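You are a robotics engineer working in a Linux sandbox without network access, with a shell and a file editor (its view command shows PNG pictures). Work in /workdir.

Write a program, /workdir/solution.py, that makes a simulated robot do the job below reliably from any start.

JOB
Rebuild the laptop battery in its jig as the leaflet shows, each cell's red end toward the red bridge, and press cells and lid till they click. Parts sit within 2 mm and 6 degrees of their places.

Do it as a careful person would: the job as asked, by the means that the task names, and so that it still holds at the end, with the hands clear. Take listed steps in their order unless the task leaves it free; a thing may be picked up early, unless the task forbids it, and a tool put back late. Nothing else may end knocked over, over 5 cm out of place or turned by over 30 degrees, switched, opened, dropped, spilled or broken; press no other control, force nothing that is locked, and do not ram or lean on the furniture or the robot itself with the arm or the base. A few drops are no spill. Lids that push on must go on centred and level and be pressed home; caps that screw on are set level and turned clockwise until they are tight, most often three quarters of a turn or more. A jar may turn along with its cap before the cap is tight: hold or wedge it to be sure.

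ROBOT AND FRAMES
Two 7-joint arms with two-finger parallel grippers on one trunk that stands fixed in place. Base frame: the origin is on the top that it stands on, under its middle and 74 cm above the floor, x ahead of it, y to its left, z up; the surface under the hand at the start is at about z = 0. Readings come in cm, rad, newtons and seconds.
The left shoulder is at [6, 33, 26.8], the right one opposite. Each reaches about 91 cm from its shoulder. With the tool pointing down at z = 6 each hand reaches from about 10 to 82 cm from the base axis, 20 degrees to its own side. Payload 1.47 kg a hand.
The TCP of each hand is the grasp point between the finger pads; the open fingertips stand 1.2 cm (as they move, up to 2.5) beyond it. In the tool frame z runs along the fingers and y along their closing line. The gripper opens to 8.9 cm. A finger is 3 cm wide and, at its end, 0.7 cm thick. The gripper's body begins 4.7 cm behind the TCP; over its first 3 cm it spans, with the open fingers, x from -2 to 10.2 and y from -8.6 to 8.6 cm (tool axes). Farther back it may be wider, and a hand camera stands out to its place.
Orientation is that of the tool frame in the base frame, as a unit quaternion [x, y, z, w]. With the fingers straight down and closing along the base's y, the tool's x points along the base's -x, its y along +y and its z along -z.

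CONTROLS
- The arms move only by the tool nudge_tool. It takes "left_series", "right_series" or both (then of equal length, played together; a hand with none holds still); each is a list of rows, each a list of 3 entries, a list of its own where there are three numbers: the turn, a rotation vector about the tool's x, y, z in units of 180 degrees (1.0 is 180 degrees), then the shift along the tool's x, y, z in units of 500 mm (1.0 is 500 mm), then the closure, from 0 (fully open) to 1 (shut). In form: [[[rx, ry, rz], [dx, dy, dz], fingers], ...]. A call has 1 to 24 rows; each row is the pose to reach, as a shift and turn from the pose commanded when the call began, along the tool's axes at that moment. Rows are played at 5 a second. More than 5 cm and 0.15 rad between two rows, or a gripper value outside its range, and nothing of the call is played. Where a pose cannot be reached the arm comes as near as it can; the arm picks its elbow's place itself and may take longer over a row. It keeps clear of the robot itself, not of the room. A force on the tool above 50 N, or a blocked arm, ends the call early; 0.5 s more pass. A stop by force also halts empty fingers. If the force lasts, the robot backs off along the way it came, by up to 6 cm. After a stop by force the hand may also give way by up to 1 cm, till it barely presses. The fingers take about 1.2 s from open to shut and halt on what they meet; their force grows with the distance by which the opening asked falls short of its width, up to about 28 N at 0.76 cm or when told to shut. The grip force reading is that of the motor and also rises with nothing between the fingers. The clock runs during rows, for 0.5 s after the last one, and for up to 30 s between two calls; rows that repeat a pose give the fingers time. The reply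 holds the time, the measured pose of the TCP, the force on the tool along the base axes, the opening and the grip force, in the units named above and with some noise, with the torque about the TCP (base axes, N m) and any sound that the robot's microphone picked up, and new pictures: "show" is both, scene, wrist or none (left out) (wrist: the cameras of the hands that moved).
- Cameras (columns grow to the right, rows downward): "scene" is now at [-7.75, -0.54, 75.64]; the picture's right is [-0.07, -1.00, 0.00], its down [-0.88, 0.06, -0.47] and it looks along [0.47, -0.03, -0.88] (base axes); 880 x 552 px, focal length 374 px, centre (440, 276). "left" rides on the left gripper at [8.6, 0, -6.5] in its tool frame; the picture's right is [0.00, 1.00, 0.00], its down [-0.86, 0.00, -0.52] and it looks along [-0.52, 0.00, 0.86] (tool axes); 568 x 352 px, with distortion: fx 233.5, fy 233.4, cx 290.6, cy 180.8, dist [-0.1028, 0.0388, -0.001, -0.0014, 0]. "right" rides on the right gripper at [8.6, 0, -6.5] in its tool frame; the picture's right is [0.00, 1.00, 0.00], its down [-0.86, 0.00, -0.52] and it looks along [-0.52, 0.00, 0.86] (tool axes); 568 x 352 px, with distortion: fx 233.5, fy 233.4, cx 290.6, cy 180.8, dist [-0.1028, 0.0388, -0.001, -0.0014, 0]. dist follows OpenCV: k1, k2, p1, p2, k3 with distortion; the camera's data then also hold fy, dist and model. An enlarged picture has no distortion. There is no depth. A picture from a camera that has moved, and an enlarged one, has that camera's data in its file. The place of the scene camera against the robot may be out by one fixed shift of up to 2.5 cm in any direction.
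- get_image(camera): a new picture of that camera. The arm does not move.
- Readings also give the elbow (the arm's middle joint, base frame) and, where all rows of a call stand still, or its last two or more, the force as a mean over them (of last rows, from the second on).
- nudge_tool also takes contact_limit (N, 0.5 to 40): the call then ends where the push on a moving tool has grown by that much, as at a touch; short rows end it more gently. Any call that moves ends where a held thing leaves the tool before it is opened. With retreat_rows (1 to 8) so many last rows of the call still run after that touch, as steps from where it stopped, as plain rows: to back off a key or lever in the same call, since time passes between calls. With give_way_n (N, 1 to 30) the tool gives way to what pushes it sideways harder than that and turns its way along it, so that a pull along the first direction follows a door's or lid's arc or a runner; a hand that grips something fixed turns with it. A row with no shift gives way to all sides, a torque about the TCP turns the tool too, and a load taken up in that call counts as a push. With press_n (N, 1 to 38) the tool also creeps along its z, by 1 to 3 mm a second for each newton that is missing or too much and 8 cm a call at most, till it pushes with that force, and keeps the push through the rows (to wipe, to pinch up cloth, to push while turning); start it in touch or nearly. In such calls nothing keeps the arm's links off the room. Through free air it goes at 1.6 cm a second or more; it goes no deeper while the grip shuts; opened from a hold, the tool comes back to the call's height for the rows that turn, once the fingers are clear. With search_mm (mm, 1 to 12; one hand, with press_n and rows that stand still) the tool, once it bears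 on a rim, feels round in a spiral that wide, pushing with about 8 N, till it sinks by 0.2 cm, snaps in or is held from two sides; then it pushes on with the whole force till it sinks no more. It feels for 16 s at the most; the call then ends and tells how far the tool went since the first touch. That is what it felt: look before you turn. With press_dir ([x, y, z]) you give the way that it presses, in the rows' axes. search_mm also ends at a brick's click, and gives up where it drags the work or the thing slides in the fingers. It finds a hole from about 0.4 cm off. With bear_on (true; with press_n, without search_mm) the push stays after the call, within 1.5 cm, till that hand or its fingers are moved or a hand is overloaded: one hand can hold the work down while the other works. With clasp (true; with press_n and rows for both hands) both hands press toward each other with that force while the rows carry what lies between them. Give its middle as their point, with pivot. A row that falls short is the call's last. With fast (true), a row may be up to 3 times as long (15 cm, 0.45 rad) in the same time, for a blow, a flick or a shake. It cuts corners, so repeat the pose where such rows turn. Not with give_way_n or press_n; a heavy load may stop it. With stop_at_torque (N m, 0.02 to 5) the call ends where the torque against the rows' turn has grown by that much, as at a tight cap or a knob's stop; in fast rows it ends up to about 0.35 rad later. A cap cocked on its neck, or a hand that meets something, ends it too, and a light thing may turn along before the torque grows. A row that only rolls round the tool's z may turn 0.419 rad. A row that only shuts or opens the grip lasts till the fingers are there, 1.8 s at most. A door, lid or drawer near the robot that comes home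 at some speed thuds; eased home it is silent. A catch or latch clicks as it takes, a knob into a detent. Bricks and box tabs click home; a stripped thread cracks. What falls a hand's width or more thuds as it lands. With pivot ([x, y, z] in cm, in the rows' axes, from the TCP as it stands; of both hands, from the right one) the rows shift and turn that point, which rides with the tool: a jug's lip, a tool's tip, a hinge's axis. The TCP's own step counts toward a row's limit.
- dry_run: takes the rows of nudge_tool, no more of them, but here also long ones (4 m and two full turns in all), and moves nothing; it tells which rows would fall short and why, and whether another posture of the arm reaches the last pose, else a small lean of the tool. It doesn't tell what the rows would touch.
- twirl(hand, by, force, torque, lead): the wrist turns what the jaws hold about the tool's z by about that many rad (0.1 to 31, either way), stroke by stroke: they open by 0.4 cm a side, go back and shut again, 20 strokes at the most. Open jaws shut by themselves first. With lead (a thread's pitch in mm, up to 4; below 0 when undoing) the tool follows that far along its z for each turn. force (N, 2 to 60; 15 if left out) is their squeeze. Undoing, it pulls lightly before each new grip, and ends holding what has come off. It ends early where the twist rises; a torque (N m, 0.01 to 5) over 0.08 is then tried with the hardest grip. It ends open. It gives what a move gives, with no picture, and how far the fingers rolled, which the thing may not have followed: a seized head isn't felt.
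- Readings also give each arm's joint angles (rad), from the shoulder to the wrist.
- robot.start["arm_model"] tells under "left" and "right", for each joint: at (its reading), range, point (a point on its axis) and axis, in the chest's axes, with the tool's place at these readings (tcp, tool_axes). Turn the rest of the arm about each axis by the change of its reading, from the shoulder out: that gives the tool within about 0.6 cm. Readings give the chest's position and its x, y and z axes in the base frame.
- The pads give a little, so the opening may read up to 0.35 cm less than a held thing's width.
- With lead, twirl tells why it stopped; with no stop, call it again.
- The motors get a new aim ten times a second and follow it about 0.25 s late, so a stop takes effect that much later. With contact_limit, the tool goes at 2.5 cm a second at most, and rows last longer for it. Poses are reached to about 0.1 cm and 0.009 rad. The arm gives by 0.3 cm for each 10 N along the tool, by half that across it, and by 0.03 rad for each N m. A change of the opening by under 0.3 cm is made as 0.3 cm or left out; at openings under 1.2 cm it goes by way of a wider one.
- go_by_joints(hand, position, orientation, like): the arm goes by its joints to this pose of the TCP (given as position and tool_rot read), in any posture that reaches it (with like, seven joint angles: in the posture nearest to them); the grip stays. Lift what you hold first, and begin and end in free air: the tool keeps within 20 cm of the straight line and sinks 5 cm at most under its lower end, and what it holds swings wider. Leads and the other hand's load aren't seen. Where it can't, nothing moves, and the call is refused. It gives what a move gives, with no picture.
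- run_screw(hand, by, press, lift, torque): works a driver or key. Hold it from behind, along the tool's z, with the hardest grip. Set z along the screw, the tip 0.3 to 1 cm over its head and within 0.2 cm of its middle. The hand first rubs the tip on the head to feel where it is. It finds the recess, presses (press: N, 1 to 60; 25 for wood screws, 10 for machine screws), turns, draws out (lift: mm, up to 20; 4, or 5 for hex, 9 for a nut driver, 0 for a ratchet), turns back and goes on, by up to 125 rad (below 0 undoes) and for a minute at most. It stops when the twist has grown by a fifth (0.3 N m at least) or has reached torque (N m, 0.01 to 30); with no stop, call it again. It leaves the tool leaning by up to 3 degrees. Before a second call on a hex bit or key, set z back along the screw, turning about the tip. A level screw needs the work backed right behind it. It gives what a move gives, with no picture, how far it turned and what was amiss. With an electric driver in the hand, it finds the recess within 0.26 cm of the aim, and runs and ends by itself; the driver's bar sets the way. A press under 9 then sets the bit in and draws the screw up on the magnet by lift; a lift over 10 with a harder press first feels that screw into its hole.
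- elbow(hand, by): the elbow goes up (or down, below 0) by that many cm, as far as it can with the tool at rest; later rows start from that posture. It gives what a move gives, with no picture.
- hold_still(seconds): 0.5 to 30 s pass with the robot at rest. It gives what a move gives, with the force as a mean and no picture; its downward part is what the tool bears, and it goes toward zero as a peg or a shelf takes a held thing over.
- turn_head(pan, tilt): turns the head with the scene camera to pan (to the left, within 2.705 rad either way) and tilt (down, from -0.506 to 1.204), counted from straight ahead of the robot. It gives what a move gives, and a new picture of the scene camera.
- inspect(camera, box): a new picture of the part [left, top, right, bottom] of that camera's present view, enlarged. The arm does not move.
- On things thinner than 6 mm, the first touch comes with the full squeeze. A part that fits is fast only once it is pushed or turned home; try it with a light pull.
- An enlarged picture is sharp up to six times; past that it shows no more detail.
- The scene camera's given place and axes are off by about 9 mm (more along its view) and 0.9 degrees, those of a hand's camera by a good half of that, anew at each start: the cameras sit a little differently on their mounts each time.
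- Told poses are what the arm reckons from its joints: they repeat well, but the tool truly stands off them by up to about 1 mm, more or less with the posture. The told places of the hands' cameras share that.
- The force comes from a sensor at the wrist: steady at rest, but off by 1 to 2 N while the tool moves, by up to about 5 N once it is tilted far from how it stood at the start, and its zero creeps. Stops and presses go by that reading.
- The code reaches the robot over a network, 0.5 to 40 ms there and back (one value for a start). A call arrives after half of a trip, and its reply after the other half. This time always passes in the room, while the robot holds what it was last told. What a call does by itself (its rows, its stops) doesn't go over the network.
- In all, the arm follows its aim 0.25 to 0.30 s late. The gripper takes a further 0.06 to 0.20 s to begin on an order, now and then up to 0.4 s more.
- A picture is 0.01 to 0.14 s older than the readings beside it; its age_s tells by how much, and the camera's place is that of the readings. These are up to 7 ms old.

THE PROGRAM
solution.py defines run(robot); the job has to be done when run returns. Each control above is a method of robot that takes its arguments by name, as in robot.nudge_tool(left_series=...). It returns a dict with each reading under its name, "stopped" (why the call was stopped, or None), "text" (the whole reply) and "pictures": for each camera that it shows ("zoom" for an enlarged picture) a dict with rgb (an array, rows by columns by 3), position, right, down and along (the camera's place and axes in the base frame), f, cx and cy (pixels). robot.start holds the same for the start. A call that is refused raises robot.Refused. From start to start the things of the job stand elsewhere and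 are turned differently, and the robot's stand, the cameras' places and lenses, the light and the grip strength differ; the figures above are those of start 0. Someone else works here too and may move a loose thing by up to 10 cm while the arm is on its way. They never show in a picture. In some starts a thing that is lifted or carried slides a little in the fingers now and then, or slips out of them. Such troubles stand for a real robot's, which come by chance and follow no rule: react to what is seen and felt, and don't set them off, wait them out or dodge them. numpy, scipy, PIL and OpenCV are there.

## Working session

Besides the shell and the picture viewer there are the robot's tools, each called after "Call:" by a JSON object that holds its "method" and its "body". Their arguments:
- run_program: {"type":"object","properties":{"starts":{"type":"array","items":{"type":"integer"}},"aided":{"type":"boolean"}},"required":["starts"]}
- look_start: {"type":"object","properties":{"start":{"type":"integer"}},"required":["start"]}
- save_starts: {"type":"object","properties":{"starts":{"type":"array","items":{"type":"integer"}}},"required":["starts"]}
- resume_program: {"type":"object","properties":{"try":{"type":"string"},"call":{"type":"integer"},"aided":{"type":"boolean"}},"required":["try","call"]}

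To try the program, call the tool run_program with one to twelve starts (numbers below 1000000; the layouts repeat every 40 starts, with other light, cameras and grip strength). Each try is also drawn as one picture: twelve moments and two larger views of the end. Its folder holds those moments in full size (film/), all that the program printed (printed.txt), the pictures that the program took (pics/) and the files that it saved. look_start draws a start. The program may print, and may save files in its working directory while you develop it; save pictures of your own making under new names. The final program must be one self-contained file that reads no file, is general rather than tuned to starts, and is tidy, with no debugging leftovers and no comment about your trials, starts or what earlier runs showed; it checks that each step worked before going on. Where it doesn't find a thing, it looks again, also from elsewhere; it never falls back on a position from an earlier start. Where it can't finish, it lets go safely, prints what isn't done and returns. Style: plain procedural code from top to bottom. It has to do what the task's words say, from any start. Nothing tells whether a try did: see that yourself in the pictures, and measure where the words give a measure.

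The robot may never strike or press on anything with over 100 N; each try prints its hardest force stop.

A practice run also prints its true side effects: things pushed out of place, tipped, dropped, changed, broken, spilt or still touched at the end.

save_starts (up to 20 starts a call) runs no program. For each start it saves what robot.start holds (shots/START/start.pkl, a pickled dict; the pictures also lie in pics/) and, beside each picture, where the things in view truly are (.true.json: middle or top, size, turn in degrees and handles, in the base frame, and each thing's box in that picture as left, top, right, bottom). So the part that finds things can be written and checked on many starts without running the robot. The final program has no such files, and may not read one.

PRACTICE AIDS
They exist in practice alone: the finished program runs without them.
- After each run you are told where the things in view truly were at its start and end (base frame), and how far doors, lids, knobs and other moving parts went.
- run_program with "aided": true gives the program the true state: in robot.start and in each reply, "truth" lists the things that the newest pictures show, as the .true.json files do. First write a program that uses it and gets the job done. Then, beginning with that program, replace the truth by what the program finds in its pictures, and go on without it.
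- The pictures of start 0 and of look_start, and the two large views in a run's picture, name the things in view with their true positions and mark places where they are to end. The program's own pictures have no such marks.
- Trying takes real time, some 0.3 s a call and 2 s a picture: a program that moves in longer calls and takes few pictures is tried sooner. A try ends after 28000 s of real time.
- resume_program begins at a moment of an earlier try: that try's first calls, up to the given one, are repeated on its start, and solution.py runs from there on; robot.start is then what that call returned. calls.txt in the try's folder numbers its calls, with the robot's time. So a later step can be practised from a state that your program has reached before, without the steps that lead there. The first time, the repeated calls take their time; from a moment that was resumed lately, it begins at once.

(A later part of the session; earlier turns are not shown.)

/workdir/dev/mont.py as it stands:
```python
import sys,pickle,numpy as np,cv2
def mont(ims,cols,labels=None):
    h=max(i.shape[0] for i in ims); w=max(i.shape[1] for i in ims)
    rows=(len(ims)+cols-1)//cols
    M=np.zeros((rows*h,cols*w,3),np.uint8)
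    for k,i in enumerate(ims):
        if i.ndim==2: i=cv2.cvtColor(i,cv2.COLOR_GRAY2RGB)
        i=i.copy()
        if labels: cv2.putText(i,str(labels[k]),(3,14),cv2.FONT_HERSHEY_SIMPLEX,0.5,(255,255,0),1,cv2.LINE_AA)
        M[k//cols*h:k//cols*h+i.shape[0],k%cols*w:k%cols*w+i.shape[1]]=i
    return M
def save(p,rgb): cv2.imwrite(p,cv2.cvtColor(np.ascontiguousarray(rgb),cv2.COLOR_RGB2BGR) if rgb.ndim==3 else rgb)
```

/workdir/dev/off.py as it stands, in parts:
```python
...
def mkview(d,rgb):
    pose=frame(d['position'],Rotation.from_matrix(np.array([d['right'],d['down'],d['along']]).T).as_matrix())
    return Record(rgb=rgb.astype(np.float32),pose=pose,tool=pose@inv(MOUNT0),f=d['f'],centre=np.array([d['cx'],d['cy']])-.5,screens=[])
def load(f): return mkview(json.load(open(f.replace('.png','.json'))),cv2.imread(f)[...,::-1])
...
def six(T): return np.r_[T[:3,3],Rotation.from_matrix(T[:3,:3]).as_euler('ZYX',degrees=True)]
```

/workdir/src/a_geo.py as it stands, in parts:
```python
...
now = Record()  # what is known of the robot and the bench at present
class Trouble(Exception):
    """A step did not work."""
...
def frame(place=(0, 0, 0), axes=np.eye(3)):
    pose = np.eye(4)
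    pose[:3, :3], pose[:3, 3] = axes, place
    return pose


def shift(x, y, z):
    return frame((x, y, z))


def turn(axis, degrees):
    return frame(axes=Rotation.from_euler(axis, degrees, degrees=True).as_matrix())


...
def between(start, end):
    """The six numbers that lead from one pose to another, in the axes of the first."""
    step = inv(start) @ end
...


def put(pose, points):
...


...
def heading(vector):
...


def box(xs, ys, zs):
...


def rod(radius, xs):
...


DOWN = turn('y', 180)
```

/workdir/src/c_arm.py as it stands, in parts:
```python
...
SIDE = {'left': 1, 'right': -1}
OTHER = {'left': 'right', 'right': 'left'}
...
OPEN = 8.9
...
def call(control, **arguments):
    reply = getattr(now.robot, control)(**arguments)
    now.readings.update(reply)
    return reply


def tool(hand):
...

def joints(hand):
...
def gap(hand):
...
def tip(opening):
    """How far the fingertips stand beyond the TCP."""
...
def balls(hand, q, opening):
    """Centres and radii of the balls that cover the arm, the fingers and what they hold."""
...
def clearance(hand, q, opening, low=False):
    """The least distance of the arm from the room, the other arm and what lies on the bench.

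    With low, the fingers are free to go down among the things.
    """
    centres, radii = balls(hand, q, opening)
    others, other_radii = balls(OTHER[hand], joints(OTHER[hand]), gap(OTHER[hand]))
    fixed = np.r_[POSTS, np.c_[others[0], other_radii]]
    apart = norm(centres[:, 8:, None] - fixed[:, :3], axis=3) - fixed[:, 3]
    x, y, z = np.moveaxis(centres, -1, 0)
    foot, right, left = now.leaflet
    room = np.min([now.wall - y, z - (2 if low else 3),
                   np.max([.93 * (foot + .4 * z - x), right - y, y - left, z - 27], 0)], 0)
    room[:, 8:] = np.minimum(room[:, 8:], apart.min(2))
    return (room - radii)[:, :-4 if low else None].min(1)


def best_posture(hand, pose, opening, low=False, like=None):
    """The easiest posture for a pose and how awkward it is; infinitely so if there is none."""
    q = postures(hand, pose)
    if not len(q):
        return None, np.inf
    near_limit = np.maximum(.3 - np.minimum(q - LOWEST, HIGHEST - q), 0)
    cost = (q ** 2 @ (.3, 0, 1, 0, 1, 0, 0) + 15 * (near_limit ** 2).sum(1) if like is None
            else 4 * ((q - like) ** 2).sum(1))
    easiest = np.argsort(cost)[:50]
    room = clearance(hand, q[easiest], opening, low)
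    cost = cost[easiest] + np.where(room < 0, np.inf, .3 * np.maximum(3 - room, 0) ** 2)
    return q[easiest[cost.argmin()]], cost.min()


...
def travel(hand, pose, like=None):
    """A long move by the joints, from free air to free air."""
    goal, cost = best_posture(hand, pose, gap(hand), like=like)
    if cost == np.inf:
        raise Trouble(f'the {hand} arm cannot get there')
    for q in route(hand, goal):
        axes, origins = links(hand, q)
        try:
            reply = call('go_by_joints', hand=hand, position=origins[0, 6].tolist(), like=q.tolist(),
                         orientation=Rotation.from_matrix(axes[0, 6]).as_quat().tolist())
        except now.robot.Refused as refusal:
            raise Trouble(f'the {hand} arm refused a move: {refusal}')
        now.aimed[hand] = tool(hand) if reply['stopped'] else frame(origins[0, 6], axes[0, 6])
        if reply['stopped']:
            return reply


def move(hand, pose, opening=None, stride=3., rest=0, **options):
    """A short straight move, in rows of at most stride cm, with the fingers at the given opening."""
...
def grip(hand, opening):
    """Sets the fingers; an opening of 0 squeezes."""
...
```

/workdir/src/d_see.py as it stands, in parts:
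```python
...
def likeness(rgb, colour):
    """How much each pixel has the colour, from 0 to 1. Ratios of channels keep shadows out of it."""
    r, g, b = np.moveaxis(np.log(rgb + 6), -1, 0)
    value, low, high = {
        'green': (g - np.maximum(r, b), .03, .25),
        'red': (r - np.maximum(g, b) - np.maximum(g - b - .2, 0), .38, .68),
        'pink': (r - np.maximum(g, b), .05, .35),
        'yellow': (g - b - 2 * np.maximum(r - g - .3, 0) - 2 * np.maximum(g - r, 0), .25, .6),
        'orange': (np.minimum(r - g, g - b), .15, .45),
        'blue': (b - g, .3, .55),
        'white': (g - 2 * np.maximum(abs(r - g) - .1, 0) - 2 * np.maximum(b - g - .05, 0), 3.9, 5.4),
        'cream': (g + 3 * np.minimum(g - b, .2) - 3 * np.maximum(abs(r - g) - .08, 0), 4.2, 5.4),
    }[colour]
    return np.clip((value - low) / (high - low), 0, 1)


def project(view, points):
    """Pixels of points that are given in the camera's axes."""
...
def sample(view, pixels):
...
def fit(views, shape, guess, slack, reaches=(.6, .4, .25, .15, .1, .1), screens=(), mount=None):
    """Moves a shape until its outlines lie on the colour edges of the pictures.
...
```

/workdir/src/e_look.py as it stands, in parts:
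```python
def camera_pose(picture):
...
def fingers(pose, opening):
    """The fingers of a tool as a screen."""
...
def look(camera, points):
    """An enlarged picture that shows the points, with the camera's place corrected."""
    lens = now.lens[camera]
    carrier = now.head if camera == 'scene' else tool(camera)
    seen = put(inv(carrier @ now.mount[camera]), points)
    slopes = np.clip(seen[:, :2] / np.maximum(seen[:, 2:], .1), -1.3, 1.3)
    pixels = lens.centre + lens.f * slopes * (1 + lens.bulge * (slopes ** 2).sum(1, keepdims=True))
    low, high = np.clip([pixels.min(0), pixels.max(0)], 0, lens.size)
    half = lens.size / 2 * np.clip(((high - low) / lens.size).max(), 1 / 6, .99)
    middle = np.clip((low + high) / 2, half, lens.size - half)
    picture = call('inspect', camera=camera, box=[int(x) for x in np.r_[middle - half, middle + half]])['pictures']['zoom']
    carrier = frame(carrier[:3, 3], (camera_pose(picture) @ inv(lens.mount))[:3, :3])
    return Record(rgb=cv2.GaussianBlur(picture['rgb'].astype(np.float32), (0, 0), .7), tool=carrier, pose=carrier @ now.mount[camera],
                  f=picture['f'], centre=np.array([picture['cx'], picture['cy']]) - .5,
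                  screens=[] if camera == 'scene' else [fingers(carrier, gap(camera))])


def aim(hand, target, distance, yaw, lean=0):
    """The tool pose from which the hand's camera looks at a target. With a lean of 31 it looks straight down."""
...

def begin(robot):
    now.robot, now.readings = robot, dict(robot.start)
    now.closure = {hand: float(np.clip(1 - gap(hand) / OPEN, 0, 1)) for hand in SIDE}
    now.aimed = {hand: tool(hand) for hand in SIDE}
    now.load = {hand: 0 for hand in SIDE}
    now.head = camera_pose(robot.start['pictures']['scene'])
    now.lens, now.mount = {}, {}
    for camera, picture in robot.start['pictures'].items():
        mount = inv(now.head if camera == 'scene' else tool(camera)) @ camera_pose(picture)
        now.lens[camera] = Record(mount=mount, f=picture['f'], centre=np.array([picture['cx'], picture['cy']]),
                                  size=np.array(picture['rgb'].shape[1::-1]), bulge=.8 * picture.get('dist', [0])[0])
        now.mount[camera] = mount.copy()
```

View /workdir/view/a.png

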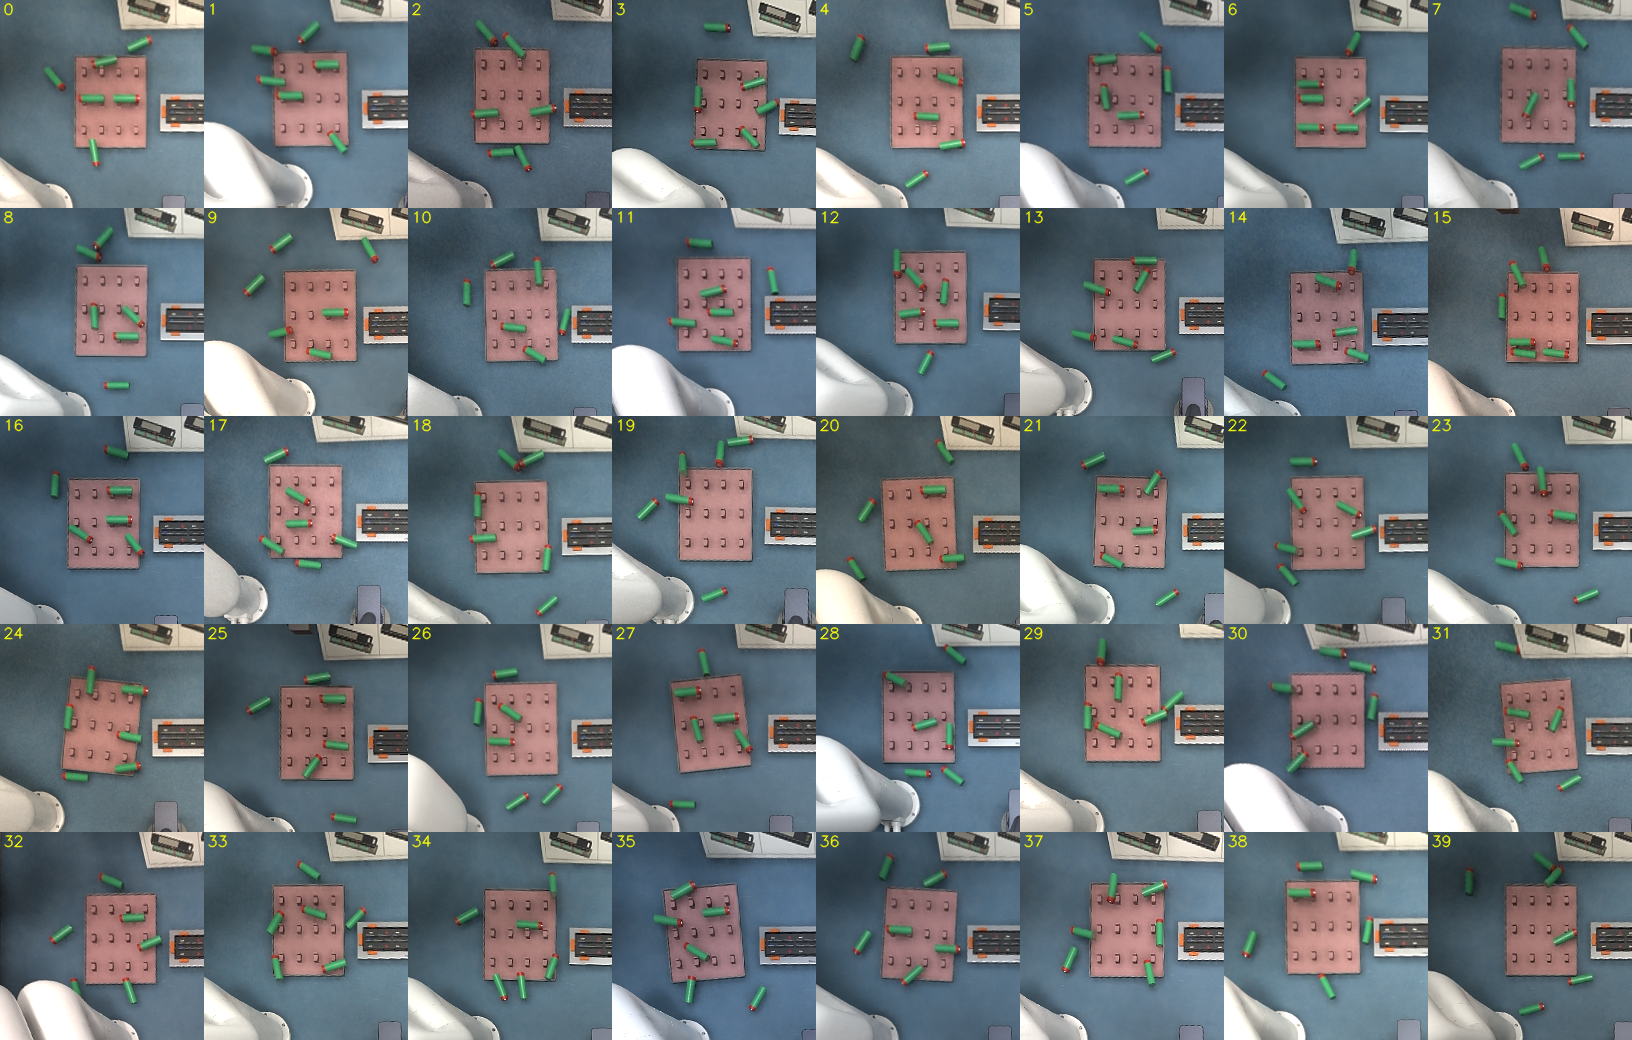

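```bash
cd /workdir && cat > src/b_parts.py <<'E'
# ---------------------------------------------------------------- the things
# A shape is a list of convex pieces (colour, corners) about the thing's middle, turned as it sits in the jig.
# Its last piece is the one to look for first.

ROWS = (1.75, -1.75)
MARKS = ([('pink', box((x - a, x + a), (y - b, y + b), [1.6]))
          for x in (7.7, .7, -6.3) for y in ROWS for a, b in ((.46, .11), (.11, .46))]
         + [('white', box((x - .46, x + .46), (y - .11, y + .11), [1.6])) for x in (3.5, -3.5, -10.5) for y in ROWS])
CLAMPS = ([('orange', box((x - 1.18, x + 1.18), (y - .4, y + .4), (1.4, 1.8))) for x in (-10, 10) for y in (-3.44, 3.44)]
          + [('orange', box((x - .5, x + .5), (-1.49, 1.49), (1.4, 1.8))) for x in (-13.04, 13.04)])
WALLS = ([box((-12.3, 12.3), (y, 1.04 * y), (1.6, 2.6)) for y in (-2.7, 2.7)]
         + [box((x, 1.01 * x), (-2.8, 2.8), (1.6, 2.6)) for x in (-12.2, 12.2)]
         + [box((-12.5, 12.5), (y, 1.07 * y), (1.4, 2)) for y in (-2.8, 2.8)]
         + [box((x, 1.016 * x), (-3, 3), (1.4, 2)) for x in (-12.3, 12.3)]
         + [box((-12.2, 8.9), (y, 1.6 * y), (1.6, 2.45)) for y in (-.5, .5)])
JIG = Record(name='jig', shape=MARKS + CLAMPS, rests=[0], slack=(2, 2, 2, .02, .02, .1))


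def faces(closing, middle, width, span, heights, lowest=None):
    """Two faces to grip, across the thing's x or y, with points spread over them.

    The fingertips stay above lowest, so that they clear the shell. Faces without it are
    only for fetching the thing; the other hand then takes it over.
    """
    axes = shift(*middle) @ turn('z', 90 if closing == 'x' else 0)
    points = put(axes, box(np.arange(-span, span + .01, .1), [0], np.arange(heights[0], heights[1] + .01, .1)))
    return Record(axes=axes, width=width, points=points, lowest=lowest, final=lowest is not None)


def bridge(name, colour):
    top = box((-.09, .09), (-2.65, 2.65), [.9])
    return Record(
        name=name, shape=[(colour, np.r_[box((-.2, .2), (-2.65, 2.65), (low, .43)), top]) for low in (.38, -.9)],
        grips=[faces('x', (0, 0, 0), .4, 2.6, (-.9, .4), -.15), faces('y', (0, 0, 0), 5.3, .2, (-.9, .9))],
        rests=[0, 90], twins=[turn('z', 0), turn('z', 180)], slack=(1, 1, 1, .2, .2, .3),
        hover=1.5, drop=.45, clicks=False, presses=[(0, 0, .9)])


# rests: the ways it may lie, as turns about its y; twins: turns that leave it the same; slack: how far
# a first guess of its pose may be out; hover: the height over its seat at which it is sighted;
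# drop: the height from which it finds its seat by itself; presses: where it is pushed home.
BOARD = Record(
    name='board',
    shape=[('green', np.r_[box((-1.06, 1.06), (-2.3, 2.3), (-.925, -.765)), box((-.9, .9), (-2.46, 2.46), (-.925, -.765))]),
           ('yellow', box((-.15, .75), (-1.3, 1.3), (-.765, .925)))],
    grips=[faces('x', (.3, 0, 0), .9, 1.3, (-.7, .9), .1), faces('y', (.3, 0, 0), 2.6, .4, (-.7, .9), .1),
           faces('y', (0, 0, -.85), 4.9, .9, (0, 0))],
    rests=range(0, 360, 45), twins=[np.eye(4)], slack=(1, 1, 1, .5, .5, .5),
    hover=1.4, drop=.4, clicks=False, presses=[(.3, 0, .925)])
RED, BLUE, WHITE = bridge('red bridge', 'red'), bridge('blue bridge', 'blue'), bridge('white bridge', 'cream')
CELL = Record(
    name='cell', shape=[('green', rod(.9, (-3.24, 2.26))), ('red', rod(.9, (2.26, 3.08)))],
    grips=[faces('y', (0, 0, 0), 1.8, 3.2, (0, 0), -.6), faces('x', (0, 0, 0), 6.5, .5, (-.5, .5))],
    rests=[0], twins=[turn('x', angle) for angle in range(0, 360, 15)], slack=(1, 1, 1, .001, .3, .3),
    hover=2.2, drop=1.1, clicks=True, presses=[(0, 0, .9)])
LID = Record(
    name='lid', shape=[('grey', box((-12.5, 12.5), (-3, 3), (-.85, .85))), ('white', box((-8, 4), (-2.1, 2.1), [.85]))],
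    grips=[faces('y', (0, 0, 0), 6, 4, (-.8, .8), -.4)],
    rests=[0], twins=[np.eye(4)], slack=(1, 1, 1, .1, .1, .2),
    hover=2.2, drop=.45, clicks=True, presses=[(0, 0, .85), (8.5, 0, .85), (-9.5, 0, .85)])

# The leaflet's order, and each seat in the jig's frame.
STEPS = ([(BOARD, shift(10.9, 0, 2.55)), (RED, shift(9.1, 0, 2.55)), (BLUE, shift(-11.9, 0, 2.55))]
         + [(WHITE, shift(x, 0, 2.55)) for x in (2.1, -4.9)]
         + [(CELL, shift(x, y, 2.55)) for y in ROWS for x in (5.6, -1.4, -8.4)]
         + [(LID, shift(0, 0, 2.85))])


def bounds(part, margin=0):
    corners = np.vstack([corners for _, corners in part.shape])
    return box(*zip(corners.min(0) - margin, corners.max(0) + margin))


E
python3 - <<'E'
s=open('/workdir/src/c_arm.py').read()
s=s.replace("- 3.19","- 3")
s=s.replace("""    now.readings.update(reply)
""","""    now.readings.update(reply)
    now.clicks += sum(line.startswith('heard') and ('snap' in line or 'click' in line) for line in reply['text'].splitlines())
""")
s=s.replace("room = np.min([now.wall - y, z","room = np.min([now.wall - y, now.back - x, z")
s=s.replace("""    cost = (q ** 2 @ (.3, 0, 1, 0, 1, 0, 0) + 15 * (near_limit ** 2).sum(1) if like is None
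            else 4 * ((q - like) ** 2).sum(1))
""","""    cost = q ** 2 @ (.3, 0, 1, 0, 1, 0, 0) + 15 * (near_limit ** 2).sum(1) + .05 * ((q - joints(hand)) ** 2).sum(1)
    if like is not None:
        cost = 4 * ((q - like) ** 2).sum(1)
""")
s=s.replace("""        if reply['stopped']:
            return reply
""","""        if reply['stopped']:
            raise Trouble(f'the {hand} arm {reply["stopped"]}')
""")
s+='''def rise(hand):
    """Takes the hand straight up into free air."""
    if tool(hand)[2, 3] < 10.5:
        move(hand, shift(0, 0, 11 - now.aimed[hand][2, 3]) @ now.aimed[hand])


def park(hand):
    """Takes the arm out of the other's way and out of the head camera's view."""
    pose = shift(33, 31 * SIDE[hand], 30) @ turn('z', 90 * SIDE[hand]) @ DOWN
    if norm(between(pose, tool(hand))) > .5:
        rise(hand)
        travel(hand, pose)


def easiest(hand, choices, low=False):
    """Of (pose, penalty) pairs, the index of the one that suits the arm best, and its cost."""
    costs = [best_posture(hand, pose, gap(hand), low)[1] + penalty for pose, penalty in choices]
    return int(np.argmin(costs)), min(costs)


'''
open('/workdir/src/c_arm.py','w').write(s)
s=open('/workdir/src/d_see.py').read()
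s=s.replace("""        'cream': (g + 3 * np.minimum(g - b, .2) - 3 * np.maximum(abs(r - g) - .08, 0), 4.2, 5.4),
""","""        'cream': (np.minimum(g, 5) + 5 * np.minimum(g - b, .14) - 4 * np.maximum(abs(r - g) - .06, 0), 4.45, 5.65),
        'grey': (-np.hypot(r - g, b - g), -.3, -.1),
        'mat': (np.minimum(b - r, 3 * (b - g)), .1, .3),
""")
open('/workdir/src/d_see.py','w').write(s)
s=open('/workdir/src/e_look.py').read()
s=s[:s.index('def begin')]
s=s.replace("picture['rgb'].astype(np.float32), (0, 0), .7),","picture['rgb'].astype(np.float32), (0, 0), .7) * lens.balance,\n                 ")
open('/workdir/src/e_look.py','w').write(s)
E
cat >> src/e_look.py <<'E'
def overlook(hand, target, distance):
    """Brings the hand's camera over a target, as nearly straight above it as the arm likes."""
    choices = [(aim(hand, target, distance, yaw, lean), abs(lean - 30) / 8)
               for lean in (30, 5, -20) for yaw in range(0, 360, 30)]
    rise(hand)
    travel(hand, choices[easiest(hand, choices)[0]][0])


def ground(view, pixels, height):
    """Where the lines of sight through pixels meet a level plane."""
    rays = np.c_[(pixels - view.centre) / view.f, np.ones(len(pixels))] @ view.pose[:3, :3].T
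    return view.pose[:3, 3] + rays * (height - view.pose[2, 3]) / np.minimum(rays[:, 2:], -.01)


def level(pose):
    return shift(*pose[:3, 3]) @ turn('z', heading(pose[:3, 0]))


def spot(views, part, height=1.7):
    """Where the first picture shows such a part: (share of its outline confirmed in all, pose), the surest first."""
    view, (colour, key) = views[0], part.shape[-1]
    _, _, stats, centres = cv2.connectedComponentsWithStats((likeness(view.rgb, colour) > .5).astype(np.uint8))
    places = ground(view, centres[1:], height)
    grains = put(inv(view.pose), places)[:, 2] / view.f
    sizes = np.hypot(stats[1:, 2], stats[1:, 3]) * grains / norm(np.ptp(key, axis=0))
    areas = stats[1:, 4] * grains ** 2 / np.ptp(key, axis=0).max()
    yaws = np.array([turn('z', yaw) for yaw in range(0, 360, 4)])
    found = []
    for place in places[(sizes > .5) & (sizes < 1.8) & (areas > .12) & (abs(places[:, :2] - (30, 0)) < (40, 68)).all(1)]:
        fits = []
        for rest in part.rests:
            guesses = shift(*place) @ yaws @ turn('y', rest) @ shift(*-key.mean(0))
            seen, score = inv(view.pose) @ guesses, 0
            for tint, corners in part.shape:
                probes = np.vstack([corners.mean(0) + (corners - corners.mean(0)) * (a, b, .3) for a, b in ((.8, .3), (.3, .8))])
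                pixels = project(view, probes @ seen[:, :3, :3].transpose(0, 2, 1) + seen[:, None, :3, 3])
                score = score + likeness(sample(view, pixels), tint).mean(1)
            best = (score + np.roll(score, 1) + np.roll(score, -1)).argmax()
            for guess in guesses[[best, best - len(yaws) // 2]]:
                pose, share = fit(views, part.shape, guess, part.slack, (1, .6, .4, .25, .15))
                fits.append((share, pose))
        found.append(max(fits, key=lambda pair: pair[0]))
    return sorted(found, key=lambda pair: -pair[0])


E
cat > src/f_bench.py <<'E'
# ---------------------------------------------------------------- getting to know the bench

BENCH = box((0, 80), (-65, 70), [0])


def begin(robot):
    now.robot, now.readings = robot, dict(robot.start)
    now.clicks, now.done, now.places, now.holding = 0, [], {}, None
    now.closure = {hand: float(np.clip(1 - gap(hand) / OPEN, 0, 1)) for hand in SIDE}
    now.aimed = {hand: tool(hand) for hand in SIDE}
    now.load = {hand: 0 for hand in SIDE}
    now.head = camera_pose(robot.start['pictures']['scene'])
    now.lens, now.mount = {}, {}
    for camera, picture in robot.start['pictures'].items():
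        now.mount[camera] = inv(now.head if camera == 'scene' else tool(camera)) @ camera_pose(picture)
        now.lens[camera] = Record(mount=now.mount[camera].copy(), f=picture['f'], bulge=.8 * picture.get('dist', [0])[0],
                                  centre=np.array([picture['cx'], picture['cy']]), balance=np.ones(3, np.float32),
                                  size=np.array(picture['rgb'].shape[1::-1]))


def measure_room(view, margin):
    """The walls stand at the mat's edges, and the leaflet where the mat is hidden short of its far edge."""
    mat = cv2.morphologyEx((likeness(view.rgb, 'mat') > .5).astype(np.uint8), cv2.MORPH_OPEN, np.ones((5, 5)))
    _, labels, stats, _ = cv2.connectedComponentsWithStats(mat)
    x, y, _ = ground(view, np.argwhere(labels == 1 + stats[1:, 4].argmax())[:, ::-1], 0).T
    now.wall, now.back = np.percentile(y, 99.9) - margin, np.percentile(x, 99.9) - margin
    strips = np.arange(y.min(), y.max() - 1)
    ends = np.array([x[abs(y - strip) < .7].max(initial=0) for strip in strips])
    feet = np.arange(now.back - 35, now.back - 8, .25)
    foot = np.median(ends[abs(ends - feet[(abs(ends - feet[:, None]) < 1.2).sum(1).argmax()]) < 1.2])
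    covered = strips[cv2.medianBlur((abs(ends - foot) < 1.8).astype(np.uint8), 7).ravel() > 0]
    now.leaflet = (foot - margin, covered.min() - margin, covered.max() + margin)


def balance_colours(camera, view, jig):
    """The jig's plate is a neutral grey."""
    plate = put(inv(view.pose) @ jig, box(np.linspace(-13, 13, 27), (-4.4, 4.4), [1.4]))
    rgb = sample(view, project(view, plate)[None])[0]
    rgb = rgb[np.argsort(rgb[:, 1])[10:35]]
    now.lens[camera].balance *= np.median(rgb[:, 1:2] / rgb, 0)


def sight_jig(camera, area):
    view = look(camera, area)
    share, pose = (spot([view], JIG) + [(0, None)])[0]
    if share < .25:
        raise Trouble(f'the {camera} camera does not see the jig')
    return view, pose


def calibrate(hand):
    """Finds the jig, and how the camera sits on the hand, from views with the hand turned and shifted."""
    views = []
    for along, yaw, distance in ((0, 180, 30), (-7, 180, 22), (7, 180, 22), (0, 90, 26), (0, 0, 24)):
        travel(hand, aim(hand, put(now.jig, (along, 0, 1.6)), distance, yaw * SIDE[hand]))
        if views:
            views.append(look(hand, put(now.jig, bounds(JIG, 1.5))))
        else:
            view, pose = sight_jig(hand, put(now.jig, bounds(JIG, 6)))
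            balance_colours(hand, view, pose)
            views, now.jig = [view], level(pose)
    for reaches in ((1.5, 1, 1, .6, .4), (.4, .25, .15, .1, .1)):
        guess = shift(0, 0, -now.jig[2, 3]) @ level(now.jig)
        now.jig, share = fit(views, JIG.shape, guess, (2, 2, .002, 1e-4, 1e-4, .1), reaches, [(guess, WALLS)], now.mount[hand])
    if share < .5:
        raise Trouble(f'the {hand} camera could not be calibrated')
    park(hand)


def get_bearings():
    """Finds the room and the jig, and brings the three cameras into agreement."""
    measure_room(look('scene', BENCH), 3)
    for hand in SIDE:
        park(hand)
    view, seen = sight_jig('scene', box((10, 50), (-35, 30), [0]))
    balance_colours('scene', view, seen)
    now.jig = level(seen)
    for hand in SIDE:
        calibrate(hand)
    now.mount['scene'] = inv(now.head) @ now.jig @ inv(level(seen)) @ view.pose
    measure_room(look('scene', BENCH), .3)


def is_loose(part, pose):
    return all(kind is not part or norm((now.jig @ seat - pose)[:3, 3]) > 1.5 for kind, seat in now.done)


def survey(parts):
    """Notes where the head camera sees each kind of part."""
    for hand in SIDE:
        park(hand)
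    views = [look('scene', box(xs, ys, [0])) for xs in ((2, 36), (27, 62)) for ys in ((-56, 4), (-4, 56))]
    for part in parts:
        places = now.places[part.name] = []
        for share, pose in sorted((pair for view in views for pair in spot([view], part)), key=lambda pair: -pair[0]):
            if share > .3 and is_loose(part, pose) and all(norm(pose[:2, 3] - place[:2]) > 1.5 for place in places):
                places.append(np.r_[pose[:2, 3], 1.5])


def places_to_look(part):
    """First where the part was seen, then where the head camera sees it now, then all over the mat."""
    for fresh in (False, True):
        if fresh:
            survey({kind.name: kind for kind, _ in STEPS[len(now.done):]}.values())
        while now.places.get(part.name):
            yield now.places[part.name].pop(0)
    start = (20, 40, 0) if part is CELL else (35, -20, 0)
    yield from sorted(box((17, 33, 47), np.arange(now.wall - 12, -50, -17), [1.5]), key=lambda place: norm(place - start))


def hand_for(place):
    """The nearer hand, unless the place is too close to its base."""
    near, far = sorted(SIDE, key=lambda hand: norm(place[:2] - (6, 33 * SIDE[hand])))
    return far if norm(place[:2] - (6, 33 * SIDE[near])) < 19 and norm(place[:2] - (6, 33 * SIDE[far])) < 68 else near


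def make_way(hand, place):
    """Parks the other arm if it is near where this one is to work."""
    centres, _ = balls(OTHER[hand], joints(OTHER[hand]), OPEN)
    if norm(centres[0, 8:, :2] - place[:2], axis=1).min() < 24 or place[1] * SIDE[hand] < 0:
        park(OTHER[hand])


def find(part):
    """Gives the hand that is to fetch a loose part, the part's pose and the picture of it from above."""
    for place in places_to_look(part):
        for _ in range(3):
            hand = hand_for(place)
            make_way(hand, place)
            try:
                overlook(hand, place, 30 if part is LID else 23)
            except Trouble:
                break
            view = look(hand, place + box((-1, 1), (-1, 1), [0]) * (14 if part is LID else 6))
            poses = [pose for share, pose in spot([view], part) if share > .5 and is_loose(part, pose)]
            if not poses:
                view = look(hand, place + box((-15, 15), (-15, 15), [0]))
                poses = [pose for share, pose in spot([view], part) if share > .4 and is_loose(part, pose)]
            if not poses:
                break
            pose = min(poses, key=lambda pose: norm(pose[:3, 3] - place))
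            if norm(pose[:2, 3] - place[:2]) < 3.5:
                return hand, pose, view
            place = np.r_[pose[:2, 3], 1.5]
    raise Trouble(f'no {part.name} is to be seen')


E
cat > src/g_take.py <<'E'
# ---------------------------------------------------------------- picking up

def lean_of(pose):
    return np.degrees(np.arccos(np.clip(-pose[2, 2], -1, 1)))


def opening_for(grip_faces):
    return max(grip_faces.width + (.7 if grip_faces.width < 4 else 1.1), 1.4)


def bite(grip_faces, held):
    """The length of face that lies between the pads when the part has this pose in the tool."""
    x, _, z = put(held, grip_faces.points).T
    under = (abs(x) < 1.4) & (z < tip(grip_faces.width) - .12)
    return np.hypot(np.ptp(x[under]), np.ptp(z[under])) if under.any() else 0


def holds(part, pose, view):
    """The ways to take a part, the most promising first."""
    floor = min(put(pose, corners)[:, 2].min() for _, corners in part.shape)
    logs = np.log(view.rgb + 10)
    clutter = np.minimum(np.hypot(cv2.Sobel(logs, -1, 1, 0), cv2.Sobel(logs, -1, 0, 1)).max(2) / 8 * view.f / 200, .3)
    pitches = [turn('y', angle) @ DOWN @ turn('z', flip) for angle in range(0, 360, 15) for flip in (0, 180)]
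    found = []
    for pair, twin, pitch in product(part.grips, part.twins[:1 if len(part.twins) < 3 else None], pitches):
        attitude = pair.axes @ pitch
        lean, turned = lean_of(pose @ twin @ attitude), lean_of(attitude)
        if lean > 62 or (turned > 46 if pair.final else turned < 80 or attitude[2, 0] > .1):
            continue
        end = tip(pair.width)
        half = opening_for(pair) / 2
        soles = box(np.linspace(-1.5, 1.5, 9), (-half - .7, -half - .35, -half, half, half + .35, half + .7), [end])
        for aside in (0, .7, -.7, 1.4, -1.4):
            tips = attitude @ shift(aside, 0, -end)
            room = (put(pose @ twin @ tips, soles)[:, 2].min() - floor - (.25 if pair.final else .05)) / np.cos(np.radians(lean))
            deepest = (put(tips, soles)[:, 2].min() - pair.lowest) / np.cos(np.radians(turned)) if pair.final else .6
            held = inv(tips @ shift(0, 0, min(room, deepest)))
            length = bite(pair, held)
            if length > .45:
                target = pose @ twin @ inv(held)
                pixels = project(view, put(inv(view.pose) @ target, soles))
                cost = ((lean / 25) ** 2 + (turned / 20) ** 2 if pair.final else (lean / 25) ** 2 + 3) + .5 * abs(aside) + 2 / length
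                cost += 25 * sample(Record(rgb=clutter), pixels[None]).mean()
                found.append(Record(cost=cost, faces=pair, twin=twin, held=held, target=target))
    return sorted(found, key=lambda hold: hold.cost)


def seat_pose(hand, part, held, seat):
    """Which of its like turns the held part is to have in its seat, and what that costs the arm."""
    twins = [twin for twin in part.twins if lean_of(now.jig @ seat @ twin @ inv(held)) < 50]
    poses = [shift(0, 0, .5) @ now.jig @ seat @ twin @ inv(held) for twin in twins]
    if not twins:
        return None, np.inf
    index, cost = easiest(hand, [(pose, lean_of(pose) / 2 if part is CELL else 0) for pose in poses], low=True)
    return twins[index], cost


def choose_hold(hand, part, pose, view, blocked):
    """The best hold that the arm can reach and that is unlike those already found blocked."""
    best = Record(cost=np.inf)
    for hold in holds(part, pose, view):
        if hold.cost > best.cost:
            break
        step = [between(hold.target, other) for other in blocked for other in (other, other @ turn('z', 180))]
        if any(abs(way[0]) < .6 and norm(way[3:]) < .5 for way in step):
            continue
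        opening = opening_for(hold.faces)
        hold.posture, effort = best_posture(hand, hold.target, opening, low=True)
        hold.cost += effort / 2
        if hold.cost < best.cost and best_posture(hand, hold.target @ shift(0, 0, -6.5), opening, like=hold.posture)[1] < 5:
            best = hold
    if best.cost == np.inf:
        raise Trouble(f'the {hand} hand has no way to take the {part.name}')
    return best


def has_hold(hand, grip_faces):
    return max(grip_faces.width - .4, grip_faces.width / 2) < gap(hand) < grip_faces.width + .25


def close_in(hand, part, pose, views, hold):
    """Stands over a hold, looks again and gives the part's pose from all the pictures."""
    grip(hand, opening_for(hold.faces))
    travel(hand, hold.target @ shift(0, 0, -6.5), like=hold.posture)
    views.append(look(hand, put(pose, bounds(part, 1))))
    pose, share = fit(views, part.shape, pose, part.slack, screens=views[0].others)
    if min(fit([view], part.shape, pose, [.1] * 3 + [.01] * 3, [.15], views[0].others)[1] for view in views) < .4:
        raise Trouble(f'the {part.name} is not where it was seen')
    return pose


def grasp(hand, part, pose, hold):
    """Goes down on a hold and shuts the fingers. Gives the part's pose in the tool, or None if the way is blocked."""
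    target = pose @ hold.twin @ inv(hold.held)
    move(hand, target @ shift(0, 0, -3.5), contact_limit=5)
    if move(hand, target, stride=.2, contact_limit=3)['stopped']:
        move(hand, now.aimed[hand] @ shift(0, 0, tip(gap(hand)) - tip(hold.faces.width) - .05))
    held = inv(tool(hand)) @ pose @ hold.twin
    if bite(hold.faces, held) < min(.6 * bite(hold.faces, hold.held), 1):
        move(hand, target @ shift(0, 0, -6.5))
        return None
    grip(hand, 0)
    if not has_hold(hand, hold.faces):
        grip(hand, opening_for(hold.faces))
        move(hand, target @ shift(0, 0, -6.5))
        raise Trouble(f'the fingers missed the {part.name}')
    return held


def pick_up(part):
    """Finds a loose part and lifts it. Notes it in now.holding."""
    hand, pose, view = find(part)
    view.others, views, blocked = [], [view], []
    for _ in range(10):
        hold = choose_hold(hand, part, pose, view, blocked)
        first, pose = pose, close_in(hand, part, pose, views, hold)
        views = [view, views[-1]]
        if norm(between(first, pose) * (1, 1, .5, 5, 5, 5)) > .6:
            continue
        hold = choose_hold_again(part, pose, view, hold)
        held = grasp(hand, part, pose, hold)
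        if held is not None:
            now.holding = Record(hand=hand, part=part, faces=hold.faces, held=held)
            now.load[hand] = 11 if part is LID else 0
            move(hand, shift(0, 0, 2) @ now.aimed[hand], stride=.5)
            carry(move, shift(0, 0, 3) @ now.aimed[hand] @ shift(0, 0, -3))
            return
        blocked.append(hold.target)
    raise Trouble(f'the fingers cannot get at the {part.name}')


def choose_hold_again(part, pose, view, hold):
    return hold


def carry(motion, pose, **options):
    """Moves the hand that holds the part, and makes sure that it is still there."""
    reply = motion(now.holding.hand, pose, **options)
    if not has_hold(now.holding.hand, now.holding.faces):
        raise Trouble(f'the {now.holding.part.name} slipped out')
    return reply


def let_go():
    hand = now.holding.hand
    grip(hand, opening_for(now.holding.faces))
    now.holding, now.load[hand] = None, 0


def hand_over():
    """Shows a part that is held by its ends to the other hand, which takes it as the jig needs it."""
    giver, part, held = now.holding.hand, now.holding.part, now.holding.held
    taker, pair = OTHER[giver], part.grips[0]
    park(taker)
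    grip(taker, opening_for(pair))
    taken = [inv(pair.axes @ DOWN @ turn('z', flip) @ shift(0, 0, -pair.lowest - tip(pair.width))) for flip in (0, 180)]
    axis = 'x' if part is CELL else 'y'
    poses = [shift(33, 0, 18) @ turn('z', yaw) @ turn(axis, tilt) for yaw in range(0, 360, 30) for tilt in range(-90, 91, 30)]
    poses = [pose for pose in poses if lean_of(pose @ inv(held)) < 105 and (pose @ inv(held))[1, 2] * SIDE[giver] < 0]
    costs = [easiest(taker, [(pose @ inv(way) @ shift(0, 0, -3), lean_of(pose @ inv(way)) / 30) for way in taken]) for pose in poses]
    index, _ = easiest(giver, [(pose @ inv(held), cost) for pose, (_, cost) in zip(poses, costs)])
    pose, way = poses[index], taken[costs[index][0]]
    carry(travel, pose @ inv(held))
    views = [look(giver, put(pose, bounds(part, 1)))]
    views[0].others = views[0].screens
    hold = Record(faces=pair, twin=np.eye(4), held=way, target=pose @ inv(way), posture=None)
    pose = close_in(taker, part, pose, views, hold)
    held = grasp(taker, part, pose, hold)
    if held is None:
        raise Trouble(f'the other hand cannot get at the {part.name}')
    let_go()
    now.holding = Record(hand=taker, part=part, faces=pair, held=held)
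    move(giver, now.aimed[giver] @ shift(0, 0, -8))
    park(giver)


def put_down():
    """Lays what is still held on a bare piece of the mat."""
    hand, part, held = now.holding.hand, now.holding.part, now.holding.held
    if has_hold(hand, now.holding.faces):
        rise(hand)
        park(OTHER[hand])
        view = look('scene', BENCH)
        poses = [now.jig @ shift(x, y, 0) for y in (11, -10.5) for x in (0, 7, -7)]
        bare = [likeness(sample(view, project(view, put(inv(view.pose) @ pose, box(range(-5, 6), range(-3, 4), [0]))[None])), 'mat').mean()
                for pose in poses]
        choices = [(pose @ shift(0, 0, 11) @ turn('z', yaw) @ DOWN, 50 * (1 - share))
                   for pose, share in zip(poses, bare) for yaw in (0, 180)]
        travel(hand, choices[easiest(hand, choices)[0]][0])
        lowest = put(now.aimed[hand] @ held, bounds(part))[:, 2].min()
        move(hand, shift(0, 0, 1.5 - lowest) @ now.aimed[hand], contact_limit=4)
        move(hand, shift(0, 0, -2.5) @ now.aimed[hand], stride=.2, contact_limit=3)
    let_go()


E
cat > src/h_seat.py <<'E'
# ---------------------------------------------------------------- putting in

def watch(hand, seat, part):
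    """Brings a hand's camera to where it sees a seat from the end of the jig."""
    swing = 30 if part in (CELL, LID) else 0
    choices = [(aim(hand, put(now.jig @ seat, (0, 0, 1)), distance, SIDE[hand] * (270 - swing - extra), lean), extra / 10 + abs(lean + 25) / 5)
               for distance, lean, extra in product((44,), (-25, -15), (0, 15, 30))]
    grip(hand, OPEN)
    rise(hand)
    travel(hand, choices[easiest(hand, choices)[0]][0])


def look_from_both(hand, part, seat):
    """Pictures of a seat from the working hand and from the other, brought into agreement on the jig's marks."""
    reach = 15 if part in (CELL, LID) else 9
    area = put(now.jig, box(np.clip(seat[0, 3] + np.array([-reach, reach]), -14, 14), (-4.2, 4.2), (1.5, 5)))
    views = [look(hand, area), look(OTHER[hand], area)]
    views[1].screens += views[0].screens
    screens = [(now.jig, WALLS + [put(place, bounds(kind, -.1)) for kind, place in now.done] and WALLS)]
    screens += [(now.jig @ place, [bounds(kind, -.1)]) for kind, place in now.done]
    if now.holding:
        screens.append((tool(hand) @ now.holding.held, [bounds(part, .1)]))
    jigs = [fit([view], JIG.shape, level(now.jig), (.3, .3, .1, .004, .004, .02), screens=screens) for view in views]
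    if max(share for _, share in jigs) < .3:
        raise Trouble('the jig is not where it was')
    now.jig = jigs[0][0]
    views[1].pose = now.jig @ inv(jigs[1][0]) @ views[1].pose
    return views


def sight_held(seat):
    """Measures how the part sits in the fingers, where it may have slid or turned."""
    part, held = now.holding.part, now.holding.held
    views = look_from_both(now.holding.hand, part, seat)
    shape = [(colour, put(held, corners)) for colour, corners in part.shape if colour != 'grey']
    middle = shift(*held[:3, 3])
    shape = [(colour, put(inv(middle), corners)) for colour, corners in shape]
    best, enough = (0, None), .55
    for x, z, angle in sorted(product((0, -.8, .8), (0, .7), (0, -12, 12)), key=lambda trial: np.count_nonzero(trial)):
        guess = views[0].tool @ shift(x, -held[1, 3] if False else 0, z) @ middle @ turn('y', angle)
        pose, share = fit(views, shape, guess, (1, .2, 1, .02, .3, .02))
        if share > best[0] + .03:
            best = share, pose
        if best[0] > enough:
            break
    if best[0] < .3:
        raise Trouble(f'the {part.name} cannot be made out in the fingers')
    now.holding.held = inv(views[0].tool) @ best[1] @ inv(middle) @ held


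def insert(seat):
    """Lowers the held part into its seat and lets it go there."""
    hand, part = now.holding.hand, now.holding.part
    twin, cost = seat_pose(hand, part, now.holding.held, seat)
    watch(OTHER[hand], seat, part)
    twin, cost = seat_pose(hand, part, now.holding.held, seat)
    if cost == np.inf:
        raise Trouble(f'the {part.name} cannot be put in as it is held')

    def over_seat(height, x=0, y=0):
        return shift(0, 0, height) @ now.jig @ shift(x, y, 0) @ seat @ twin @ inv(now.holding.held)

    rise(hand)
    carry(travel, over_seat(7))
    carry(move, over_seat(part.hover + .3), contact_limit=4)
    for x, y in ((0, 0), (0, 0), (0, .08), (0, -.08), (.08, 0), (-.08, 0), (0, .15), (0, -.15)):
        sight_held(seat)
        if norm(between(tool(hand), over_seat(part.hover + .3)) * (1, 1, .5, 10, 10, 10)) > .7:
            carry(move, over_seat(part.hover + .3), contact_limit=4)
            sight_held(seat)
        carry(move, over_seat(part.hover - .2, x, y))
        carry(move, over_seat(-.2, x, y), stride=.12, contact_limit=5)
        if put(inv(now.jig @ seat) @ tool(hand) @ now.holding.held, (0, 0, 0))[2] < part.drop:
            let_go()
            move(hand, now.aimed[hand] @ shift(0, 0, -5.5))
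            return
        carry(move, over_seat(part.hover + .3))
    raise Trouble(f'the {part.name} does not go in')


def misfit(hand, part, seat):
    """How a part lies off its seat: its largest distance along the jig's axes and its tilt in degrees."""
    views = look_from_both(hand, part, seat)
    shape = [piece for piece in part.shape if piece[0] != 'grey']
    screens = [(now.jig, WALLS)] + [(now.jig @ place, [bounds(kind, -.05)]) for kind, place in now.done if part is not LID]
    pose, share = fit(views, shape, now.jig @ seat, np.array(part.slack) / 2, screens=screens)
    step = between(now.jig @ seat, pose)
    return (step[:3], np.degrees(norm(step[3:]))) if share > .35 else (np.full(3, np.inf), np.inf)


def press(hand, part, seat):
    """Pushes the part home with the shut fingertips, no harder than its click needs."""
    grip(hand, .05)
    attitude = min((turn('z', yaw) @ DOWN for yaw in ((0, 180) if part in (CELL, LID) else (90, 270))),
                   key=lambda attitude: norm(between(tool(hand), now.jig @ attitude)[3:]))
    for place in part.presses:
        pose = now.jig @ seat @ shift(*place) @ attitude @ shift(0, 0, -tip(0))
        move(hand, shift(0, 0, 2.5) @ pose)
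        move(hand, shift(0, 0, -.5) @ pose, stride=.25, contact_limit=3)
        for force in (8, 15, 22, 29, 36) if part.clicks else (8,):
            clicks = now.clicks
            move(hand, now.aimed[hand], rest=4, press_n=force)
            if now.clicks > clicks:
                break
        move(hand, shift(0, 0, 2.5) @ pose)
    move(hand, shift(0, 0, 5) @ pose)


def fit_part(part, seat):
    """One step of the leaflet, with its checks."""
    pick_up(part)
    if not now.holding.faces.final:
        hand_over()
    hand, clicks = now.holding.hand, now.clicks
    insert(seat)
    off, tilt = misfit(hand, part, seat)
    if abs(off[:2]).max() > .3 or off[2] > .8 or tilt > 5:
        now.places[part.name].insert(0, put(now.jig @ seat, (0, 0, 0)))
        raise Trouble(f'the {part.name} lies askew')
    if part.clicks or off[2] > .15:
        press(hand, part, seat)
        off, tilt = misfit(hand, part, seat)
    if abs(off).max() > .25 or part.clicks and now.clicks == clicks:
        now.places[part.name].insert(0, put(now.jig @ seat, (0, 0, 0)))
        raise Trouble(f'the {part.name} is not home')


def run(robot):
    begin(robot)
    try:
        get_bearings()
        work()
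    except Trouble as trouble:
        print('Giving up:', trouble)


def work():
    for part, seat in STEPS[len(now.done):]:
        for attempt in range(6):
            try:
                fit_part(part, seat)
                break
            except Trouble as trouble:
                print(f'{trouble}; trying again')
                if now.holding:
                    put_down()
        else:
            raise Trouble(f'the {part.name} could not be fitted')
        now.done.append((part, seat))
    for hand in SIDE:
        park(hand)
E
sed -i 's/    screens = \[(now.jig, WALLS + \[put(place, bounds(kind, -.1)) for kind, place in now.done\] and WALLS)\]/    screens = [(now.jig, WALLS)]/; s/shift(x, -held\[1, 3\] if False else 0, z)/shift(x, 0, z)/' src/h_seat.py
cat > dev/t9.py <<'E'
exec(open('/workdir/dev/off.py').read())
for s in range(40):
    st=pickle.load(open(f'shots/{s}/start.pkl','rb')); p=st['pictures']['scene']; v=mkview(p,cv2.GaussianBlur(p['rgb'].astype(np.float32),(0,0),.7))
    T={t['name']:t for t in json.load(open(f'shots/{s}/pics/000_scene.true.json'))['things']}
    c=T['battery shell']['centre']; t=time.time()
    measure_room(v,0); r=spot([v],JIG)
    J=r[0][1] if r else np.eye(4)
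    print(s,'dist' in p,np.array([now.wall-J[1,3],now.back-J[0,3],now.leaflet[0]-J[0,3],now.leaflet[1]-J[1,3],now.leaflet[2]-J[1,3]]).round(1),[round(a,2) for a,_ in r[:2]],(six(J)-[c[0],c[1],0,-90,0,0]).round(1),round(time.time()-t,1))
E
python3 dev/t9.py
```

```text
0 False [ 53.7  42.8  21.9 -19.   15. ] [np.float64(0.68), np.float64(0.25)] [-0.2 -0.5 -0.  -0.8 -1.   1.5] 1.3
1 False [ 62.   44.8  23.3 -19.4  21.6] [np.float64(0.22), np.float64(0.12)] [  0.5  -0.2   2.5 183.1   3.4  -3. ] 0.8
2 False [81.7 53.2 30.7  0.6 36.6] [np.float64(0.13), np.float64(0.12)] [ -7.  -19.3   7.3 148.6   0.1  -0.9] 0.9
3 False [ 59.1  45.3  23.  -19.3  20.7] [np.float64(0.25), np.float64(0.08)] [ -3.5  -3.    6.3 182.4   4.4   4.4] 0.4
4 False [ 59.5  43.7  22.4 -18.8  20.2] [np.float64(0.64), np.float64(0.16)] [-0.6 -0.5  0.2 -0.3 -0.4 -2.3] 0.6
5 False [ 35.   44.3  22.7 -42.3  -9.3] [np.float64(0.12), np.float64(0.11)] [ 0.1 26.4  3.4 -6.9  1.7  0.7] 0.5
6 False [ 59.3  43.1  21.2 -20.   19. ] [np.float64(0.73), np.float64(0.51)] [-0.2  0.8 -1.1 -0.6  0.3 -1.7] 0.5
7 False [ 35.2  45.6  22.9 -47.7  -7.7] [np.float64(0.13), np.float64(0.11)] [ 1.3 25.2 -4.8  7.5 -6.   0.3] 0.6
8 False [ 33.3  37.9  16.9 -45.5  -4.5] [np.float64(0.14), np.float64(0.11)] [  4.4  25.3  -1.9 -17.7   0.1   0.2] 0.5
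9 False [ 55.7  22.8  -8.6 -34.1  34.9] [np.float64(0.77), np.float64(0.58)] [-1.4 -0.4  0.6  0.6 -0.6  1.5] 0.7
10 False [ 59.8  44.   22.4 -20.7  21.3] [np.float64(0.5), np.float64(0.17)] [ -1.4  -1.3   0.8 179.6   0.8  -3.1] 0.5
11 False [ 34.5  39.4  17.6 -46.8  -4.8] [np.float64(0.15), np.float64(0.1)] [  6.6  27.8  -2.1 -17.2   2.2  -0. ] 0.5
12 False [ 59.6  44.7  22.6 -18.   23. ] [np.float64(0.74), np.float64(0.15)] [ 1.6 -2.3  1.  -1.1 -0.3  2.7] 0.5
13 False [ 59.7  43.3  22.6 -21.9  19.1] [np.float64(0.53), np.float64(0.26)] [  1.4  -0.2  -0.3 180.   -0.   -4.2] 0.6
14 False [81.1 38.8 17.8  1.3 43.3] [np.float64(0.13), np.float64(0.1)] [  3.2 -17.7  -0.5 219.3  -0.8   2.1] 0.6
15 False [-38.3  31.1  22.7 -59.3 -59.3] [np.float64(0.74), np.float64(0.56)] [-1.8  0.   0.6 -0.2 -0.8  2.2] 0.6
16 False [ 59.7  42.3  21.8 -60.6  20.4] [np.float64(0.3), np.float64(0.15)] [-1.4  1.4  1.5 -2.1  4.4  0.8] 0.6
17 False [ 60.4  44.6  22.5 -18.2  23.8] [np.float64(0.52), np.float64(0.25)] [  1.    1.5   1.  179.9  -0.1  -3.1] 0.6
18 False [ 60.1  44.   22.6 -16.8  18.2] [np.float64(0.69), np.float64(0.14)] [-2.5  1.1  1.3  1.   0.3  3.1] 0.8
19 False [ 61.1  45.1  23.5 -20.6  20.4] [np.float64(0.76), np.float64(0.55)] [-0.3  1.3  1.4 -0.8  0.8  2.4] 0.6Traceback (most recent call last):
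  File "/workdir/dev/t9.py", line 6, in <module>
    measure_room(v,0); r=spot([v],JIG)
    ~~~~~~~~~~~~^^^^^
  File "/workdir/src/f_bench.py", line 25, in measure_room
    x, y, _ = ground(view, np.argwhere(labels == 1 + stats[1:, 4].argmax())[:, ::-1], 0).T
                                                     ~~~~~~~~~~~~~~~~~~~^^
ValueError: attempt to get argmax of an empty sequence
```

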